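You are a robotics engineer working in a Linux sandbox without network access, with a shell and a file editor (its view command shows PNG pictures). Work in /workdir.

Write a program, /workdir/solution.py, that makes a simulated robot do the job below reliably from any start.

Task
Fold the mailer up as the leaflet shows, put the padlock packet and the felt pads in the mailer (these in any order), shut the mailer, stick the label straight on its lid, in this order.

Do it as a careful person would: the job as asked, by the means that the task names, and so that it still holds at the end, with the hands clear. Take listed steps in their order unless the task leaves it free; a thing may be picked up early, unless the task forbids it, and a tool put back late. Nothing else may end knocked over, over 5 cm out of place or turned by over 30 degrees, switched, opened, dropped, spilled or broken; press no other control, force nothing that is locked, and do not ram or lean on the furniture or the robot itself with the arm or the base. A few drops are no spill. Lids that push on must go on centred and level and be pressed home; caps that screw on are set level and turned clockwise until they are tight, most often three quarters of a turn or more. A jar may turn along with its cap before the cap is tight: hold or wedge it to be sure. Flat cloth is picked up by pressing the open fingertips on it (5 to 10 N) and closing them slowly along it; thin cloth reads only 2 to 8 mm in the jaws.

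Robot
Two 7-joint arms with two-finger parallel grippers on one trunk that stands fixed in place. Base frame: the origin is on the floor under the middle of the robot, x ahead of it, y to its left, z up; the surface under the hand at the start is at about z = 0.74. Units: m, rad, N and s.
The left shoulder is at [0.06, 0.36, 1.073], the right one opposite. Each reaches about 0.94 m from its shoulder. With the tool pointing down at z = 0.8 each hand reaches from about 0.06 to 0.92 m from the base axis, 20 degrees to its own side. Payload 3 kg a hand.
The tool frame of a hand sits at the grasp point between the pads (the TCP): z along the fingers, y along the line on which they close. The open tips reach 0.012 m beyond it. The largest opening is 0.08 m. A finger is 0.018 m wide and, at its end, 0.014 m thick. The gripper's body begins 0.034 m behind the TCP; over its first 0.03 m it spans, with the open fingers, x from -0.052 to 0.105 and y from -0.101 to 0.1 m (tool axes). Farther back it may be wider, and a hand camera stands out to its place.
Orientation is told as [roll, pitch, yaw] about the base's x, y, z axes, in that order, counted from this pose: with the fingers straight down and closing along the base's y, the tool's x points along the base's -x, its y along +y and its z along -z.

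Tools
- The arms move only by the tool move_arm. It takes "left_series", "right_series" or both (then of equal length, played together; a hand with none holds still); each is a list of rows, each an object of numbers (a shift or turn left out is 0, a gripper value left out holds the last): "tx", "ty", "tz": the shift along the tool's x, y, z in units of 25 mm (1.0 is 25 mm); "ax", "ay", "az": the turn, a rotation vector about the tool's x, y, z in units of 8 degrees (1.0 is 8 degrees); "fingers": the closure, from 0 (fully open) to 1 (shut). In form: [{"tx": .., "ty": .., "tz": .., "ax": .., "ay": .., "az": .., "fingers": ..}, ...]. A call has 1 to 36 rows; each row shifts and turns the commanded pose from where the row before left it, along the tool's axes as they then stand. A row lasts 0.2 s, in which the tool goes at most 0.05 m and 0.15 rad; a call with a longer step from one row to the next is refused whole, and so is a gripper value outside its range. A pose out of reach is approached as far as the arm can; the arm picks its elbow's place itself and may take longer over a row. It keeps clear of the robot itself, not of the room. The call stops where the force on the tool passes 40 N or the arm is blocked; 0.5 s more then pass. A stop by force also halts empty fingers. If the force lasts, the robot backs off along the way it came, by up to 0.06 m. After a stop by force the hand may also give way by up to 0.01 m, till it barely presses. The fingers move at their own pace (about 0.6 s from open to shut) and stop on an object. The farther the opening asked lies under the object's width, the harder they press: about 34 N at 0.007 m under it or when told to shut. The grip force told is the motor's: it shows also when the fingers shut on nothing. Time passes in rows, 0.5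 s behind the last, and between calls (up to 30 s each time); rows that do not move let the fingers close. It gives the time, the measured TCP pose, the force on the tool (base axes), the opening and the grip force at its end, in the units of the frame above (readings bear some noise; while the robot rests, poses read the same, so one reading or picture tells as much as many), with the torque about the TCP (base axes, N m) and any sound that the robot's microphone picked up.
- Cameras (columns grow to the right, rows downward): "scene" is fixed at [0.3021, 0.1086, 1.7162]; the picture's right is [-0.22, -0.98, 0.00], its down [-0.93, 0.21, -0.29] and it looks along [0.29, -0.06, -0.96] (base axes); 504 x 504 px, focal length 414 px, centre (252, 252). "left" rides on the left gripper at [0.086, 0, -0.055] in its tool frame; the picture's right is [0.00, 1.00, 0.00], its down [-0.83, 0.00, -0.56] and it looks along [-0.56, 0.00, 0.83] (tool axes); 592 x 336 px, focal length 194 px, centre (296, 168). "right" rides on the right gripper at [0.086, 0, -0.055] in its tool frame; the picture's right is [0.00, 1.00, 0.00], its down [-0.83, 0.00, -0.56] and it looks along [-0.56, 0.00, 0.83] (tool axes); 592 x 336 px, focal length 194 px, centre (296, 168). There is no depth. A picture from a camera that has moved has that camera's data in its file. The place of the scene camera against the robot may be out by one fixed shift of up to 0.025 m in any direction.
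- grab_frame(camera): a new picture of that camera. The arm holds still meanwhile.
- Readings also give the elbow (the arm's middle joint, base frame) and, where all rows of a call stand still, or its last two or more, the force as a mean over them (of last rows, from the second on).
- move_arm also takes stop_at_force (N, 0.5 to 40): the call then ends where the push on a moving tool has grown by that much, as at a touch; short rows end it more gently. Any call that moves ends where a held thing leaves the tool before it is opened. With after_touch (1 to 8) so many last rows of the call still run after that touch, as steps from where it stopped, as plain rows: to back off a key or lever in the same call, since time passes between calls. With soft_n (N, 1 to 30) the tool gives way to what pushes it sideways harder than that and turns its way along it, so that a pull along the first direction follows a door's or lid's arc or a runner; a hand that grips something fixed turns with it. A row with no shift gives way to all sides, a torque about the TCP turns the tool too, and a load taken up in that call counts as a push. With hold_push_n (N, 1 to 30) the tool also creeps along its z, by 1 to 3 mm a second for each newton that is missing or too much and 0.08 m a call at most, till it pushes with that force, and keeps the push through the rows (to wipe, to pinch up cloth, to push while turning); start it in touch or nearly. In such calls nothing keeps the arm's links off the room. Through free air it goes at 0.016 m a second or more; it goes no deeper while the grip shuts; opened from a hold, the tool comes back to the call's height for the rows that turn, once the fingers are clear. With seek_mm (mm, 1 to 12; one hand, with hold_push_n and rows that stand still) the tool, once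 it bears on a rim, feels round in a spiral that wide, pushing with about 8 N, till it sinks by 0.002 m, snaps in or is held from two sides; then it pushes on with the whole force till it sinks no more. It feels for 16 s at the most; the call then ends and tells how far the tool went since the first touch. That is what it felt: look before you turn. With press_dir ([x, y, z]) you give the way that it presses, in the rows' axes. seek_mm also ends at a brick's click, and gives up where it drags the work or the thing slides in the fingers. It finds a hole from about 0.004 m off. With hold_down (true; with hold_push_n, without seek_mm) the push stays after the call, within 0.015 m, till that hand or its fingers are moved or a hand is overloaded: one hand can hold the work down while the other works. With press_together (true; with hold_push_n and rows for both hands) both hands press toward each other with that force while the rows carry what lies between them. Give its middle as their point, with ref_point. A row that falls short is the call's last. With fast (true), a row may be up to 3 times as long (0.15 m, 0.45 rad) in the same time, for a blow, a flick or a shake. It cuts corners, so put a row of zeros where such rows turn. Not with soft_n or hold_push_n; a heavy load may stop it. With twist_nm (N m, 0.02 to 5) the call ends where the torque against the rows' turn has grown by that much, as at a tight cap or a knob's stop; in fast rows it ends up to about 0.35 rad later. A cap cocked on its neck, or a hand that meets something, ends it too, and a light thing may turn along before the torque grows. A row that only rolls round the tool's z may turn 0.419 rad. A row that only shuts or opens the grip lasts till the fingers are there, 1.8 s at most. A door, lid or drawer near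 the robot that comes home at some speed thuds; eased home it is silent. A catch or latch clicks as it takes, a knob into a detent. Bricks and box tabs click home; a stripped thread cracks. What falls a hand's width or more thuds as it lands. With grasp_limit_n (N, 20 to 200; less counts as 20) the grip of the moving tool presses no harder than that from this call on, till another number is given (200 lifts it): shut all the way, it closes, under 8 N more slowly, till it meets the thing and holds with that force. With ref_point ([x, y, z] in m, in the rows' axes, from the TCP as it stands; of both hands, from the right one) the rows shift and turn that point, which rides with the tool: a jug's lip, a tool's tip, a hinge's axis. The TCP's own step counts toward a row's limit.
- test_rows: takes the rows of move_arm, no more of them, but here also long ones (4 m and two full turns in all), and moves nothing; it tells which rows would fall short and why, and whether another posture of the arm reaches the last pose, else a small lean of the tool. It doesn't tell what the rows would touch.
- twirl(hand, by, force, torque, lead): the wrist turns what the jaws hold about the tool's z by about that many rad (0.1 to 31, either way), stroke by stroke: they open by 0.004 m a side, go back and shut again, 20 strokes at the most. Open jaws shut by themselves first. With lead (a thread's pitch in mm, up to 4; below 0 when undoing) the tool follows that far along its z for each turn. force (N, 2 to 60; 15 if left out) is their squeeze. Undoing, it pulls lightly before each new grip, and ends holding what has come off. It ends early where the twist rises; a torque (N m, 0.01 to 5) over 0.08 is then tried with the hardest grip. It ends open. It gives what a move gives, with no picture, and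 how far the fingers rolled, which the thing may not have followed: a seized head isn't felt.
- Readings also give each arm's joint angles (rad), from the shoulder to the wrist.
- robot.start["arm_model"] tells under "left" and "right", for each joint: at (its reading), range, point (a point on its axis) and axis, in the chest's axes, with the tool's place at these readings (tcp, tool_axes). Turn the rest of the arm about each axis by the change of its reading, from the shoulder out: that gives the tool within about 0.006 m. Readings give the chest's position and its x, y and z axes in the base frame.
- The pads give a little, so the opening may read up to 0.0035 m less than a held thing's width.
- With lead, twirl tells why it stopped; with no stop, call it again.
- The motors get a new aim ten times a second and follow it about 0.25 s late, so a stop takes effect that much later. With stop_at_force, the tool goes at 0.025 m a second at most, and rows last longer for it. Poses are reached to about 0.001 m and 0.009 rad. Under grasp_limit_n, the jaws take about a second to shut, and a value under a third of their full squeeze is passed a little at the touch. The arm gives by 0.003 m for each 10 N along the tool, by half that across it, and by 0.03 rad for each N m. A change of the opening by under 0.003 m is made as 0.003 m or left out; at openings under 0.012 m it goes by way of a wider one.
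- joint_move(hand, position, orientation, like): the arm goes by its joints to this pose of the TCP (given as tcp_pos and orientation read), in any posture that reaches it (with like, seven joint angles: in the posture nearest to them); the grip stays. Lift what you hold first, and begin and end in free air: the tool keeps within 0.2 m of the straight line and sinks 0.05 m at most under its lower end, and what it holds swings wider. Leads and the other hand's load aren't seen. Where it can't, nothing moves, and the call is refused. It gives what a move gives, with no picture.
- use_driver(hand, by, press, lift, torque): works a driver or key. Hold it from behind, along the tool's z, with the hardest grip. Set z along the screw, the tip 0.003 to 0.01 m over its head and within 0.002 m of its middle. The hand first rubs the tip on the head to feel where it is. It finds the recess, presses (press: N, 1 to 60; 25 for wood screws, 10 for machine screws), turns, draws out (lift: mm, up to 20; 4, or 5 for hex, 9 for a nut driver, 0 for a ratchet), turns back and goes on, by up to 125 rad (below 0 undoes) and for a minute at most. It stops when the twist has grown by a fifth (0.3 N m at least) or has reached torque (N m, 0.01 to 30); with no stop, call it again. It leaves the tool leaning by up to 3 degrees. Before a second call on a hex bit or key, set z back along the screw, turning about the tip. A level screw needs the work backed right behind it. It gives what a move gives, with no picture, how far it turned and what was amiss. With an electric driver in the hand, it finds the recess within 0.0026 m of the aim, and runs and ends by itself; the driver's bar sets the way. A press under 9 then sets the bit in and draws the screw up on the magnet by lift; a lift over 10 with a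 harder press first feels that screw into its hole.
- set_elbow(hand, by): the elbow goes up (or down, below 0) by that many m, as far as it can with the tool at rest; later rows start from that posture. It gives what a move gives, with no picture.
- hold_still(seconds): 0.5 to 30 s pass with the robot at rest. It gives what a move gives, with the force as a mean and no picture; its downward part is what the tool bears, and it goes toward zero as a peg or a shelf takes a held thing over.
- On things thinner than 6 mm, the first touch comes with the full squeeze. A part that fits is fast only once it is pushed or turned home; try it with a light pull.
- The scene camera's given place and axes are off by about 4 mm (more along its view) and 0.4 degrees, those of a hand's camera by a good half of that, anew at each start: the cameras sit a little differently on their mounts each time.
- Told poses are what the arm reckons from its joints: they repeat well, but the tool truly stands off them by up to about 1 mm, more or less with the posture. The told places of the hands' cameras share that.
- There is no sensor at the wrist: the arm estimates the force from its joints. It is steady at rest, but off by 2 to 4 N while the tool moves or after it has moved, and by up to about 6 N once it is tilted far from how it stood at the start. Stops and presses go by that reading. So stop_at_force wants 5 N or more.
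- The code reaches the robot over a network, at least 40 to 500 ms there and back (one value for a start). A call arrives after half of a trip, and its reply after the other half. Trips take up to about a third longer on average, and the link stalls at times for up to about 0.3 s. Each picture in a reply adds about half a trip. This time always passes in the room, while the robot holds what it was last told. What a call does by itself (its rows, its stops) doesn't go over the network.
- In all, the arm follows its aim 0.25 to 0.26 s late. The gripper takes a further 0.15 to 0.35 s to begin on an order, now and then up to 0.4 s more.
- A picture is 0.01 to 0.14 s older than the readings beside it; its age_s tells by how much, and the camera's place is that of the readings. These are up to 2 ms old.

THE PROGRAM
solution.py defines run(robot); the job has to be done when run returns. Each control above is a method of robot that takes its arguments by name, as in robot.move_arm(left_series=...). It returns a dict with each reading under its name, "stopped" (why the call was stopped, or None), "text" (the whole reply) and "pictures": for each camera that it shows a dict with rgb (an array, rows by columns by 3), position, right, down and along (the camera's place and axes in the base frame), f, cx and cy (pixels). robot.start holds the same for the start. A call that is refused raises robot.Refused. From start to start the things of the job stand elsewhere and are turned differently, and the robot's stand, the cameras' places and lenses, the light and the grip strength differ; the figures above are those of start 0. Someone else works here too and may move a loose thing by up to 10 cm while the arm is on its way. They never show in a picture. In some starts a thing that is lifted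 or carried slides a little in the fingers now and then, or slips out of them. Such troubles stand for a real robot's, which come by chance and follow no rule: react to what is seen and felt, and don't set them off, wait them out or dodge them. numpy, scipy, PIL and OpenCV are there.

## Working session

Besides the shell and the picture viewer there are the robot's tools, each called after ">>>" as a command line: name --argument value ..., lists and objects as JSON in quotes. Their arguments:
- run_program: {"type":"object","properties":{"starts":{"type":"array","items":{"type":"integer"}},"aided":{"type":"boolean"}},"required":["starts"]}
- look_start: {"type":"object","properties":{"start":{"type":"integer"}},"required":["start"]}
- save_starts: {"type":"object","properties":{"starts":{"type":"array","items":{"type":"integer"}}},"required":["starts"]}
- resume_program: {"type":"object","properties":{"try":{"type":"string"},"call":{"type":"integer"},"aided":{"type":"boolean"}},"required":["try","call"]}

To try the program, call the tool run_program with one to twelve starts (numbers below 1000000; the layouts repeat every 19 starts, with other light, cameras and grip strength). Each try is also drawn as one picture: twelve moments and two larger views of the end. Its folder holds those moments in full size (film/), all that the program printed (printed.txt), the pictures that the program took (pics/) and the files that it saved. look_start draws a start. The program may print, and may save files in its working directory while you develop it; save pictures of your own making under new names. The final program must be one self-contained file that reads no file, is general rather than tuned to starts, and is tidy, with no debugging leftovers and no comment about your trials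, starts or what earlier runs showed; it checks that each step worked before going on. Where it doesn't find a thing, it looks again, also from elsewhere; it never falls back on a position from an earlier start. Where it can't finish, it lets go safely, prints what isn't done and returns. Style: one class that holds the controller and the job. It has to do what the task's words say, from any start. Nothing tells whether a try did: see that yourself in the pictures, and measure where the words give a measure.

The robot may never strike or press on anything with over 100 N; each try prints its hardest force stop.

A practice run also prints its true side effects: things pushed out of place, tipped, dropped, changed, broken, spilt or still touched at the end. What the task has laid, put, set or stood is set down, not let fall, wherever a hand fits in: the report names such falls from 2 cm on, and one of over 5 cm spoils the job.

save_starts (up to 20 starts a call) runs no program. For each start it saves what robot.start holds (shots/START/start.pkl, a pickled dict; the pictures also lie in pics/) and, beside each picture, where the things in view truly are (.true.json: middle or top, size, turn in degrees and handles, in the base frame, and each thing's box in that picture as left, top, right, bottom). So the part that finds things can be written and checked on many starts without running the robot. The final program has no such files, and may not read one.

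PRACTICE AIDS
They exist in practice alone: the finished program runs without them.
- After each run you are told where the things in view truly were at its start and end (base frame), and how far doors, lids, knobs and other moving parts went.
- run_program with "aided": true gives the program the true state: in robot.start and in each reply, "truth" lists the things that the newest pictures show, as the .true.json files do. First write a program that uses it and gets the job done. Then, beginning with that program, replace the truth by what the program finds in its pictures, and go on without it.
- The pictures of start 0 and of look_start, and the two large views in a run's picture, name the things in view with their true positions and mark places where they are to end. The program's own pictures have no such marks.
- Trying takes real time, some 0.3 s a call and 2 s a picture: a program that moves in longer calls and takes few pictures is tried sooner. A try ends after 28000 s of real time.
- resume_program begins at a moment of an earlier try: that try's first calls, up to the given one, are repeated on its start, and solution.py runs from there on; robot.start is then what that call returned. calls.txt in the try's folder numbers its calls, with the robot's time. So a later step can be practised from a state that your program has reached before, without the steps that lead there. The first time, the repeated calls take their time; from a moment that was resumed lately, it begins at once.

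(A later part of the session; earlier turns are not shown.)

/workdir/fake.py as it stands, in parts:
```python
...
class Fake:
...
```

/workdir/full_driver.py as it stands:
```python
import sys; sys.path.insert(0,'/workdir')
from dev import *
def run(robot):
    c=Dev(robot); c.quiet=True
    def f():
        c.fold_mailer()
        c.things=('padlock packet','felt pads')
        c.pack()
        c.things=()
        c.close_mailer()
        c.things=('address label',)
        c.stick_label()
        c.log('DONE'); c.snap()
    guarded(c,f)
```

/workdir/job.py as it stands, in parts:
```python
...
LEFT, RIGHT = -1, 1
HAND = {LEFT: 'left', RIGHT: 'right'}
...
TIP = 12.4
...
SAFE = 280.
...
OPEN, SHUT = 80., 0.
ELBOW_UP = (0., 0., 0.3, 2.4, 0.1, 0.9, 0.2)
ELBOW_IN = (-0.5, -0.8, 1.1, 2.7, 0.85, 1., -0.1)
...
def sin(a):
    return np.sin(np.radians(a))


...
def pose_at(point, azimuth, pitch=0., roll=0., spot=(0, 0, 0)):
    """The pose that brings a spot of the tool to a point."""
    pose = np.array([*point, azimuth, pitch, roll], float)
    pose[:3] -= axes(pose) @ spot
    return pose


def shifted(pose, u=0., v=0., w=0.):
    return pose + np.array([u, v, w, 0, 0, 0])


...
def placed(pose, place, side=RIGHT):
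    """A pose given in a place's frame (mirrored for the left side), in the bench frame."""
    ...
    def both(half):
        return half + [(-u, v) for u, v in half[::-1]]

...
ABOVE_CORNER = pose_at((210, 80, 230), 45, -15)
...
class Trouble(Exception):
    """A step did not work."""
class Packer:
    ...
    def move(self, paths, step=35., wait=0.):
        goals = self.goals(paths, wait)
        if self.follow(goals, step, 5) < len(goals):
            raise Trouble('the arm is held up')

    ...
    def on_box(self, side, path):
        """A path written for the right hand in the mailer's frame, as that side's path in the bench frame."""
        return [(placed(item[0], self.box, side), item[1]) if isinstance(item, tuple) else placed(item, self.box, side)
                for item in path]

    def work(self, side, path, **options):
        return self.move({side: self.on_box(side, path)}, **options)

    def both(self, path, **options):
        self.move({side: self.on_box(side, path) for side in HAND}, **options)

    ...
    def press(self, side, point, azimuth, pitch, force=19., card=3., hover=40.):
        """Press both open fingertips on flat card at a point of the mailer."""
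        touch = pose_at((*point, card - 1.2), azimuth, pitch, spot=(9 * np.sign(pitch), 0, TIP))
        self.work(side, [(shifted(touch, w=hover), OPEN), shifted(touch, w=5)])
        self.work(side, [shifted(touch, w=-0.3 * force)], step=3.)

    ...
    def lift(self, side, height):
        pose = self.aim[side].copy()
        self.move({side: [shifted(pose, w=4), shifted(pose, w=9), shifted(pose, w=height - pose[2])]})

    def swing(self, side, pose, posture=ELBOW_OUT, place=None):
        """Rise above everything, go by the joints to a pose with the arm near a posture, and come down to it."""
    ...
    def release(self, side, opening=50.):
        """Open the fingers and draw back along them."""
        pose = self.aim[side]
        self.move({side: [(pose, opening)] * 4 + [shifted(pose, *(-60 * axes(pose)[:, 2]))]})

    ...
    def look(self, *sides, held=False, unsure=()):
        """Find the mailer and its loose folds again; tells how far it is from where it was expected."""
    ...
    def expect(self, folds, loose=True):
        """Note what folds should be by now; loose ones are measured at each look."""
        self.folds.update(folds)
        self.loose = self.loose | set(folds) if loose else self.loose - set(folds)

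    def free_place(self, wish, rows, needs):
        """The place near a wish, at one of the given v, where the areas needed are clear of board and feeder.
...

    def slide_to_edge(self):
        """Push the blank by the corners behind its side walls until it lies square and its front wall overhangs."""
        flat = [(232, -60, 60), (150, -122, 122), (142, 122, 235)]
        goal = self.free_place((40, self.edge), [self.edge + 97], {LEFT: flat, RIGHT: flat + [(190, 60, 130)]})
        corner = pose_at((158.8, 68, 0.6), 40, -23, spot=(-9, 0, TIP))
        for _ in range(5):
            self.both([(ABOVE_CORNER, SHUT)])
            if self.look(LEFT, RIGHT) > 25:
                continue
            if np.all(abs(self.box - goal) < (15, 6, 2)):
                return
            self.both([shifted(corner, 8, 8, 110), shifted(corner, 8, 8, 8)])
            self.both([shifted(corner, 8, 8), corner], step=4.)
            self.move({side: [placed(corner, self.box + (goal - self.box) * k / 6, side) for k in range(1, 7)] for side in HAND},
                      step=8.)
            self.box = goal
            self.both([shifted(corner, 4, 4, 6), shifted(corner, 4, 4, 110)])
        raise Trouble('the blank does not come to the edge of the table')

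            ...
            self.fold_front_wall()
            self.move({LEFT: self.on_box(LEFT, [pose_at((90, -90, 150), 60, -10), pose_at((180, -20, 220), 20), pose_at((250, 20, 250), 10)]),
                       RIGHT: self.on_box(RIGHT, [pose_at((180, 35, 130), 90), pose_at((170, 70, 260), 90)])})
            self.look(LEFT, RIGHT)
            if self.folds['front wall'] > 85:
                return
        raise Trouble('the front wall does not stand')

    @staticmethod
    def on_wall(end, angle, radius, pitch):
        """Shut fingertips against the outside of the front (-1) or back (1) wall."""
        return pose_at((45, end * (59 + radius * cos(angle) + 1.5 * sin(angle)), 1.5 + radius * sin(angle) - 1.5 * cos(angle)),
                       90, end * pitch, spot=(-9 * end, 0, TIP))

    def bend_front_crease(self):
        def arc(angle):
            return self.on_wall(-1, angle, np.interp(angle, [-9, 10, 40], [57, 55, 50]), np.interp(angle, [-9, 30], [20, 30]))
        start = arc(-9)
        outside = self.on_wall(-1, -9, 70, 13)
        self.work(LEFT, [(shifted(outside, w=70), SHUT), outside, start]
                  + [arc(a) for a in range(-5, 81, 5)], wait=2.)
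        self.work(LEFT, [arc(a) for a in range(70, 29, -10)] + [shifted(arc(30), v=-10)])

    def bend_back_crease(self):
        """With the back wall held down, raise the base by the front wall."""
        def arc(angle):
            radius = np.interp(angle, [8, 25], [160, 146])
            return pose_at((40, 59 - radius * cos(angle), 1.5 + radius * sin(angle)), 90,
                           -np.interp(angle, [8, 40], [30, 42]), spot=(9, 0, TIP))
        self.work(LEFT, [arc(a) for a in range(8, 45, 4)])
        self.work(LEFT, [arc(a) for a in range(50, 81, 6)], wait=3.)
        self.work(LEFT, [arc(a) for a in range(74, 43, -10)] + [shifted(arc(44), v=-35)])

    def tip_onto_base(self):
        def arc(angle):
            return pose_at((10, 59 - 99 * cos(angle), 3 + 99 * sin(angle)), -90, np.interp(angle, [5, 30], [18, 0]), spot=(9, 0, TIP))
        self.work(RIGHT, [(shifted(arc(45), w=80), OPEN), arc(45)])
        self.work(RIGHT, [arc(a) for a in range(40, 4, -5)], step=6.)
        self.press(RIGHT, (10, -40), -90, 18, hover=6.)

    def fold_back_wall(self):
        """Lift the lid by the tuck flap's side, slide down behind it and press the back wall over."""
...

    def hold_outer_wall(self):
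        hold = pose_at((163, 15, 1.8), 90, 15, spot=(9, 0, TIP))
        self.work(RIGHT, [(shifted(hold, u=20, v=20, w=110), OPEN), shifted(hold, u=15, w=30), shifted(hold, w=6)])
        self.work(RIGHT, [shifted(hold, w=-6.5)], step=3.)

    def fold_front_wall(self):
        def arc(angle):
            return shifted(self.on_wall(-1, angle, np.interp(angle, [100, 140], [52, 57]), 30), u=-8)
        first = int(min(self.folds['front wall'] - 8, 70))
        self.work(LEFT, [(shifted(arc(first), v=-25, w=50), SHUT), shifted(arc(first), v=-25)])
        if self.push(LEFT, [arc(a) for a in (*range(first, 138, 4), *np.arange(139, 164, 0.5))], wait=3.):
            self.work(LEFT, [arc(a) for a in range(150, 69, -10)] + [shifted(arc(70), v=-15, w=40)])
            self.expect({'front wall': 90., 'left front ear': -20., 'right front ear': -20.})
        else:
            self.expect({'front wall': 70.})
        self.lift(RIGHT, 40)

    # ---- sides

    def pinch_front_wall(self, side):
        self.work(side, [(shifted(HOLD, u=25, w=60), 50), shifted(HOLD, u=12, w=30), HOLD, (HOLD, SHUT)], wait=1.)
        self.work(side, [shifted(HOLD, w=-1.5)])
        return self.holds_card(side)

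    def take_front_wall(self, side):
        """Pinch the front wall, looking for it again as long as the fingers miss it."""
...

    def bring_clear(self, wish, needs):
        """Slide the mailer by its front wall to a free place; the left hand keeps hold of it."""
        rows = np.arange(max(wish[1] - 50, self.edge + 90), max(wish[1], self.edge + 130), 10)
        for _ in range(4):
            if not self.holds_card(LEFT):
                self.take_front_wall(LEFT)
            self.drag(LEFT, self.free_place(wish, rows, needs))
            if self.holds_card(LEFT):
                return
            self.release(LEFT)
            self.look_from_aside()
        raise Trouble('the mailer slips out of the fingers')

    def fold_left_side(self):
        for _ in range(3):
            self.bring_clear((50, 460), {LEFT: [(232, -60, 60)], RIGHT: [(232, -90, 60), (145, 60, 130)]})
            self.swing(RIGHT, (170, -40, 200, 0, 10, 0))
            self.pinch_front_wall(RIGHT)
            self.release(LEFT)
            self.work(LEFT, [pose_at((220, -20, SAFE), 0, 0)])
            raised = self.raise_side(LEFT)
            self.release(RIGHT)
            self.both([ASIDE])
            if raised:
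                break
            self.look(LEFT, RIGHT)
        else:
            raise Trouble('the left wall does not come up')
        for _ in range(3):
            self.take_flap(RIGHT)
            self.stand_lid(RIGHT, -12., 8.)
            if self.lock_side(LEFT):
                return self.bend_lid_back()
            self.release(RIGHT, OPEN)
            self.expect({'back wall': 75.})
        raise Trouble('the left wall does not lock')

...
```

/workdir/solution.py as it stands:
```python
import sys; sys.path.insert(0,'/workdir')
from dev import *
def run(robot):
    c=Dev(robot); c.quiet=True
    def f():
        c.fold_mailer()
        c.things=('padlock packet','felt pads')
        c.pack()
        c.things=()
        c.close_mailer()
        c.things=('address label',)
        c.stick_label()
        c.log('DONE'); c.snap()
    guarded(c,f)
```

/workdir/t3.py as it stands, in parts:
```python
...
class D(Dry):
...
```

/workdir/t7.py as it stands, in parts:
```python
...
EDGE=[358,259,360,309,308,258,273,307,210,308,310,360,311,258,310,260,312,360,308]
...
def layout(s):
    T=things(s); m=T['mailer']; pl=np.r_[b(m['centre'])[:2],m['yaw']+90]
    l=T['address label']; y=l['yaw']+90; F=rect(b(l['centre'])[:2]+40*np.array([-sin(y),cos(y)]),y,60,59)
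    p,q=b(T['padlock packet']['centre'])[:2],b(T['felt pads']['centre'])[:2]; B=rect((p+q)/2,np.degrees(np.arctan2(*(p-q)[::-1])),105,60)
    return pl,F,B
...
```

```bash
cd /workdir && cp job.py job_old11.py && cat > /tmp/p.py <<'E'
import re
s=open('/workdir/job.py').read()
def rep(a,b,n=1):
    global s
    assert s.count(a)==n,(a,s.count(a))
    s=s.replace(a,b)
i=s.index('    def slide_to_edge(self):'); j=s.index('    @staticmethod\n    def on_wall(')
s=s[:i]+'''    def freer_hand(self):
        """The hand that stays farther from its own shoulder when it works in front of the mailer."""
        return LEFT if self.box[0] > 0 else RIGHT

    def slide_to_edge(self):
        """Push the blank by the notches beside its side walls until it lies square and its front wall overhangs."""
        def notch(side, place, out=0., height=0.):
            """Shut fingertips behind a side wall, or in front of it if that side has to go away from the robot."""
            end = ends[side]
            pose = pose_at((158.8 + out, end * (68 + out), 0.8 - 0.2 * end + height), 40 * end, -23, spot=(-9, 0, TIP))
            return placed(pose, place, side)

        def go(*steps, **options):
            self.move({side: [notch(side, *step) for step in steps] for side in HAND}, **options)
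        flat = [(232, -60, 60), (150, -122, 122), (142, 122, 235), (190, 60, 130)]
        goal = self.free_place((40, self.edge), [self.edge + 97], dict.fromkeys(HAND, flat))
        for _ in range(6):
            self.both([(ABOVE_CORNER, SHUT)])
            if self.look(LEFT, RIGHT) > 25:
                continue
            box = self.box
            if np.all(abs(box - goal) < (15, 6, 2)):
                return
            ends = {side: -1 if goal[1] > box[1] + side * 160 * sin(box[2]) + 3 else 1 for side in HAND}
            go((box, 8, 110), (box, 8, 8))
            go((box, 8), (box,), step=4.)
            go(*[(box + (goal - box) * k / 6,) for k in range(1, 7)], step=8.)
            go((goal, 4, 6), (goal, 4, 110))
            self.box = goal
        raise Trouble('the blank does not come to the edge of the table')

    def crease_walls(self):
        """Bend the creases of front and back wall so far that a finger fits under the front wall and under the lid."""
        side, place = self.freer_hand(), self.box
        self.move({side: self.on_box(side, [pose_at((220, 0, 230), 10)]), -side: self.on_box(-side, [pose_at((70, 50, 150), 90, 10)])})
        self.press(-side, (42, 28), 90, 28)
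        if self.look(side) < 8:
            self.box = (place + self.box) / 2
            self.work(side, self.TO_FRONT)
            self.bend_front_crease(side)
            self.lift(-side, 30)
            self.press(-side, (45, 95), 90, 28, hover=6.)
            self.bend_back_crease(side)
            self.expect({'base': 27., 'front wall': 38., 'back wall': 27.})
            self.work(side, [pose_at((80, -105, 170), 80, -15)])
        self.lift(-side, 40)
        self.move({side: self.on_box(side, [pose_at((170, -20, 240), 30), ABOVE_CORNER]),
                   -side: self.on_box(-side, [pose_at((70, 130, 150), 90, 20), ABOVE_CORNER])})
        self.look(LEFT, RIGHT, unsure=[name for name in ('base', 'back wall') if name in self.folds])
        return self.folds.get('back wall', 0) > 17

    def fold_walls(self):
        for _ in range(3):
            self.slide_to_edge()
            if self.crease_walls():
                break
        else:
            raise Trouble('the walls do not come off the table')
        side = self.freer_hand()
        apart = {side: pose_at((250, 20, 260), 10), -side: pose_at((170, 70, 260), 90)}
        for _ in range(3):
            self.swing(LEFT, (260, 60, 260, 0, -10, 0), ELBOW_UP)
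            self.swing(RIGHT, (90, 0, SAFE, -90, 0, 0), ELBOW_IN)
            self.tip_onto_base()
            self.expect({'base': 0.}, loose=False)
            place = self.box
            if self.look(LEFT) < 10:
                self.box = (place + self.box) / 2
                self.fold_back_wall()
            self.lift(RIGHT, 30)
            self.work(RIGHT, [pose_at((20, -40, 120), -90, 10), pose_at((150, 0, SAFE), -90)])
            for hand in (RIGHT, LEFT):
                self.swing(hand, shifted(apart[hand], w=20))
            self.look(LEFT, RIGHT, unsure=['back wall'])
            if self.folds['back wall'] > 66:
                break
        else:
            raise Trouble('the back wall does not stand')
        for _ in range(4):
            self.hold_outer_wall(-side)
            self.work(side, self.TO_FRONT)
            self.fold_front_wall(side)
            self.lift(-side, 40)
            self.move({side: self.on_box(side, [pose_at((90, -90, 150), 60, -10), pose_at((180, -20, 220), 20), apart[side]]),
                       -side: self.on_box(-side, [pose_at((180, 35, 130), 90), apart[-side]])})
            self.look(LEFT, RIGHT)
            if self.folds['front wall'] > 85:
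                return
        raise Trouble('the front wall does not stand')

'''+s[j:]
def sideify(start,end,old,sig):
    global s
    i=s.index(start); j=s.index(end,i)
    body=s[i:j].replace(start,sig).replace(old,'side')
    s=s[:i]+body+s[j:]
sideify('    def bend_front_crease(self):','    def bend_back_crease','LEFT','    def bend_front_crease(self, side):')
sideify('    def bend_back_crease(self):','    def tip_onto_base','LEFT','    def bend_back_crease(self, side):')
sideify('    def hold_outer_wall(self):','    def fold_front_wall','RIGHT','    def hold_outer_wall(self, side):')
rep("""            self.expect({'front wall': 70.})
        self.lift(RIGHT, 40)
""","""            self.expect({'front wall': 70.})
""")
sideify('    def fold_front_wall(self):','    # ---- sides','LEFT','    def fold_front_wall(self, side):')
sideify('    def bring_clear(self, wish, needs):','    def fold_left_side','LEFT','    def bring_clear(self, wish, needs, side=@@):')
rep('@@','LEFT')
rep('the left hand keeps hold of it','the hand keeps hold of it')
rep("""            self.bring_clear((50, 460), {LEFT: [(232, -60, 60)], RIGHT: [(232, -90, 60), (145, 60, 130)]})
            self.swing(RIGHT, (170, -40, 200, 0, 10, 0))
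            self.pinch_front_wall(RIGHT)
            self.release(LEFT)
            self.work(LEFT, [pose_at((220, -20, SAFE), 0, 0)])
""","""            side = self.freer_hand()
            self.bring_clear((50, 460), {LEFT: [(232, -60, 60)], RIGHT: [(232, -90, 60), (145, 60, 130)]}, side)
            self.release(side)
            self.work(LEFT, [pose_at((220, -20, SAFE), 0, 0)])
            self.swing(RIGHT, (170, -40, 200, 0, 10, 0))
            self.pinch_front_wall(RIGHT)
""")
open('/workdir/job.py','w').write(s)
E
python3 /tmp/p.py && diff <(sed -n '/def bend_front_crease/,/def fold_right_side/p' job_old11.py) <(sed -n '/def bend_front_crease/,/def fold_right_side/p' job.py) | grep '^>' | cut -c1-150; export OMP_NUM_THREADS=1 OPENBLAS_NUM_THREADS=1; ST=ws W=330 timeout 550 python3 t3.py
```

```text
>     def bend_front_crease(self, side):
>         self.work(side, [(shifted(outside, w=70), SHUT), outside, start]
>         self.work(side, [arc(a) for a in range(70, 29, -10)] + [shifted(arc(30), v=-10)])
>     def bend_back_crease(self, side):
>         self.work(side, [arc(a) for a in range(8, 45, 4)])
>         self.work(side, [arc(a) for a in range(50, 81, 6)], wait=3.)
>         self.work(side, [arc(a) for a in range(74, 43, -10)] + [shifted(arc(44), v=-35)])
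>     def hold_outer_wall(self, side):
>         self.work(side, [(shifted(hold, u=20, v=20, w=110), OPEN), shifted(hold, u=15, w=30), shifted(hold, w=6)])
>         self.work(side, [shifted(hold, w=-6.5)], step=3.)
>     def fold_front_wall(self, side):
>         self.work(side, [(shifted(arc(first), v=-25, w=50), SHUT), shifted(arc(first), v=-25)])
>         if self.push(side, [arc(a) for a in (*range(first, 138, 4), *np.arange(139, 164, 0.5))], wait=3.):
>             self.work(side, [arc(a) for a in range(150, 69, -10)] + [shifted(arc(70), v=-15, w=40)])
>     def bring_clear(self, wish, needs, side=LEFT):
>         """Slide the mailer by its front wall to a free place; the hand keeps hold of it."""
>             if not self.holds_card(side):
>                 self.take_front_wall(side)
>             self.drag(side, self.free_place(wish, rows, needs))
>             if self.holds_card(side):
>             self.release(side)
>             side = self.freer_hand()
>             self.bring_clear((50, 460), {LEFT: [(232, -60, 60)], RIGHT: [(232, -90, 60), (145, 60, 130)]}, side)
>             self.release(side)
>             self.work(LEFT, [pose_at((220, -20, SAFE), 0, 0)])
place:0 19 0{[ 20. 458.]} 1{[  0. 450.]} 2{[ 40. 460.]} 3{[ 90. 430.]} 4{[  0. 450.]} 5{[  0. 450.]} 6{[  0. 450.]} 7{[ 40. 450.]} 8{[ 80. 420.]} 9{[130. 450.]} 10{[  0. 450.]} 11{[ 20. 460.]} 12{[ 20. 450.]} 13{[ 30. 450.]} 14{[ 60. 450.]} 15{[-10. 440.]} 16{[ 60. 450.]} 17{[  0. 460.]} 18{[  0. 450.]}
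slide_to_edg:627 2 5{jump} 15{jump}
bend_back_cr:712 1 0{arms 5 l6/body}
bend_back_cr:713 1 0{arms 5 l6/body}
fold_back_wa:739 19 0{arms 5 block/l7} 1{arms 5 block/l7} 2{arms 5 block/l7} 3{arms 5 block/l7} 4{arms 5 block/l7} 5{arms 5 block/l7} 6{arms 5 block/l7} 7{arms 5 block/l7} 8{arms 5 block/l7} 9{arms 5 block/l7} 10{arms 5 block/l7} 11{arms 5 block/l7} 12{arms 5 block/l7} 13{arms 5 block/l7} 14{arms 5 block/l7} 15{arms 5 block/l7} 16{arms 5 block/l7} 
fold_back_wa:741 2 2{l:q2 SHORT 80 jump} 11{l:q2 SHORT 80 jump}
fold_back_wa:745 2 2{l:q2 SHORT 358} 11{l:q2 SHORT 358}
fold_ears:873 2 8{l:f+/board 12} 9{l:f+/board 9}
raise_side_w:894 3 6{l:q2} 9{r:q2} 15{l:q2}
raise_side_w:896 9 1{l:q2} 3{r:q2} 4{l:q2} 6{l:q2} 8{l:q2} 8{r:q2} 9{l:f+/board 10} 9{r:q2} 15{l:q2}
raise_side_w:897 12 0{l:q2} 1{l:q2} 3{l:q2} 3{r:q2} 4{l:q2} 6{l:q2} 8{l:q2} 8{r:q2} 9{r:q2} 12{l:q2} 13{l:q2} 15{l:q2}
raise_side_w:898 12 0{l:q2} 1{l:q2} 3{l:q2} 3{r:q2} 4{l:q2} 6{l:q2} 8{l:q2} 8{r:q2} 9{r:q2} 12{l:q2} 13{l:q2} 15{l:q2}
raise_side_w:899 22 0{l:q2} 1{l:q2} 3{l:q2} 3{r:q2} 4{l:q2} 5{l:q2} 6{l:q2} 7{l:q2} 7{r:q2} 8{l:q2} 8{r:q2} 9{r:q2} 10{l:q2} 12{l:q2} 13{l:q2} 14{l:q2} 14{r:q2} 15{l:q2} 16{l:q2} 16{r:q2} 18{l:q2} 18{r:q2}
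crease_wall_:908 30 0{l:q2} 1{l:q2} 1{r:q2} 2{l:q2} 3{l:q2} 3{r:q2} 4{l:q2} 4{r:q2} 5{l:q2} 6{l:q2} 7{l:q2} 7{r:q2} 8{l:q2} 8{r:q2} 9{r:q2} 10{l:q2} 11{l:q2} 11{r:q2} 12{l:q2} 12{r:q2} 13{l:q2} 13{r:q2} 14{l:q2} 14{r:q2} 15{l:q2} 16{l:q2} 16{r:q2} 17{l:q2} 18{l:q2} 18{r:q2}
crease_wall_:910 17 1{l:q2} 3{l:q2} 3{r:q2} 4{l:q2} 5{l:q2} 6{l:q2} 7{l:q2} 8{l:q2} 8{r:q2} 9{r:q2} 10{l:q2} 12{l:q2} 13{l:q2} 14{l:q2} 15{l:q2} 16{l:q2} 18{l:q2}
roll_inner_w:922 19 0{arms 3 l7/body} 1{arms 3 l7/body} 2{arms 3 l7/body} 3{arms 3 l7/body} 4{arms 3 l7/body} 5{arms 3 l7/body} 6{arms 3 l7/body} 7{arms 3 l7/body} 8{arms 3 l7/body} 9{arms 3 l7/body} 10{arms 3 l7/body} 11{arms 3 l7/body} 12{arms 3 l7/body} 13{arms 3 l7/body} 14{arms 3 l7/body} 15{arms 3 l7/body} 16{arms 3 l7/body} 17{arms 3 l7/body
time:9999 19 0{438} 1{430} 2{427} 3{424} 4{427} 5{431} 6{438} 7{427} 8{429} 9{429} 10{429} 11{423} 12{425} 13{429} 14{426} 15{437} 16{428} 17{428} 18{424}
```

```bash
cd /workdir && cat > t30.py <<'E'
from t3 import *
for s in (0,1,5,6,9,15,16,17):
    c=D(Fake()); c.folds={}; c.out=[]; c.box,F_,B=layout(s); c.around={LEFT:B,RIGHT:F_}; c.edge=EDGE[s]; c.card=0; c.label=F_
    for h in HAND: c.swing(h,ABOVE_CORNER)
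    Q=[]
    m=c.robot.check
    def chk(): Q.append([c.robot.q[h].copy() for h in ('left','right')]); m()
    c.robot.check=chk
    c.slide_to_edge(); Q=np.array(Q)
    print(s,c.out)
    for k in (0,1): print('   ','lr'[k],'min',Q[:,k].min(0).round(1),'max',Q[:,k].max(0).round(1),'end',Q[-1,k].round(1))
E
OMP_NUM_THREADS=1 timeout 300 python3 t30.py
```

```text
0 []
    l min [-1.2  0.8  1.   2.  -1.8  1.  -1.8] max [-0.6  1.1  1.7  2.4 -1.2  1.3 -0.7] end [-1.2  0.9  1.7  2.4 -1.2  1.3 -1.2]
    r min [-1.1  0.4  0.9  2.3 -1.1  0.9 -1.2] max [-0.3  0.8  1.7  2.5 -0.5  1.3  0.8] end [-1.1  0.7  1.6  2.3 -1.1  1.1 -1.2]
1 []
    l min [-1.7  0.4  0.9  2.6 -1.2  0.6 -1. ] max [-0.3  1.   2.1  2.9 -0.5  1.4  0.6] end [-1.3  0.8  1.9  2.6 -1.1  1.2 -1. ]
    r min [-1.7  0.4  1.   2.3 -1.7  0.8 -1.2] max [-0.4  0.9  2.   2.7 -1.1  1.1 -0.5] end [-1.7  0.8  2.   2.7 -1.1  1.1 -1.2]
5 ['slide_to_edg:627 jump']
    l min [-1.3  0.6  1.   2.4 -1.7  1.  -1.2] max [-0.5  0.9  1.9  2.6 -1.1  1.2 -0.5] end [-1.3  0.8  1.9  2.6 -1.1  1.2 -1. ]
    r min [-1.6  0.2  0.9  2.7 -1.2  0.7 -1.2] max [-0.4  0.9  2.   2.9 -0.4  1.3  0.5] end [-1.6  0.8  2.   2.7 -1.1  1.2 -1.2]
6 []
    l min [-1.6  0.3  0.9  2.6 -1.1  0.6 -1.2] max [-0.4  1.   2.   2.9 -0.5  1.4  0.7] end [-1.5  0.8  1.9  2.6 -1.1  1.2 -1.2]
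    r min [-1.4  0.6  1.   2.2 -1.7  1.  -1.4] max [-0.4  0.9  1.9  2.6 -1.1  1.2 -0.5] end [-1.4  0.8  1.9  2.6 -1.1  1.2 -1.1]
9 []
    l min [-1.1  0.5  0.9  2.3 -1.   0.8 -1. ] max [-0.1  0.8  1.8  2.4 -0.4  1.3  0.9] end [-0.8  0.6  1.6  2.3 -1.   1.2 -1. ]
    r min [-1.8  0.7  1.   2.  -1.9  0.9 -1.9] max [-0.7  1.1  1.9  2.6 -1.2  1.1 -0.7] end [-1.8  0.9  1.9  2.6 -1.2  1.1 -1.4]
15 ['slide_to_edg:627 jump']
    l min [-1.5  0.7  1.   2.3 -1.8  1.  -1.5] max [-0.6  1.   2.   2.7 -1.2  1.2 -0.5] end [-1.5  0.9  2.   2.7 -1.2  1.2 -1.2]
    r min [-1.4  0.2  0.8  2.6 -1.   0.6 -1.1] max [-0.2  0.8  2.   2.7 -0.2  1.3  0.8] end [-1.4  0.7  2.   2.6 -1.   1.1 -1.1]
16 []
    l min [-1.2  0.7  1.   2.2 -1.7  1.  -1.3] max [-0.4  1.   1.8  2.4 -1.1  1.2 -0.6] end [-1.2  0.7  1.8  2.4 -1.1  1.2 -1.1]
    r min [-1.6  0.3  0.9  2.5 -1.2  0.8 -1.3] max [-0.6  0.9  1.9  2.8 -0.5  1.3  0.6] end [-1.5  0.7  1.8  2.5 -1.1  1.1 -1.3]
17 []
    l min [-1.1  0.8  1.   2.2 -1.7  1.  -1.4] max [-0.5  1.   1.7  2.3 -1.2  1.2 -0.7] end [-1.1  0.8  1.7  2.3 -1.2  1.2 -1.2]
    r min [-1.3  0.4  0.9  2.4 -1.1  0.9 -1.3] max [-0.4  0.8  1.7  2.5 -0.6  1.2  0.6] end [-1.3  0.7  1.7  2.4 -1.1  1.1 -1.3]
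```

```bash
cd /workdir && sed -i 's/side \* 160 \* sin(box\[2\]) + 3 else 1/side * 160 * sin(box[2]) + 9 else 1/' job.py && grep -n "sin(box\[2\]) + 9" job.py && cp full_driver.py solution.py
```

```text
623:            ends = {side: -1 if goal[1] > box[1] + side * 160 * sin(box[2]) + 9 else 1 for side in HAND}
```

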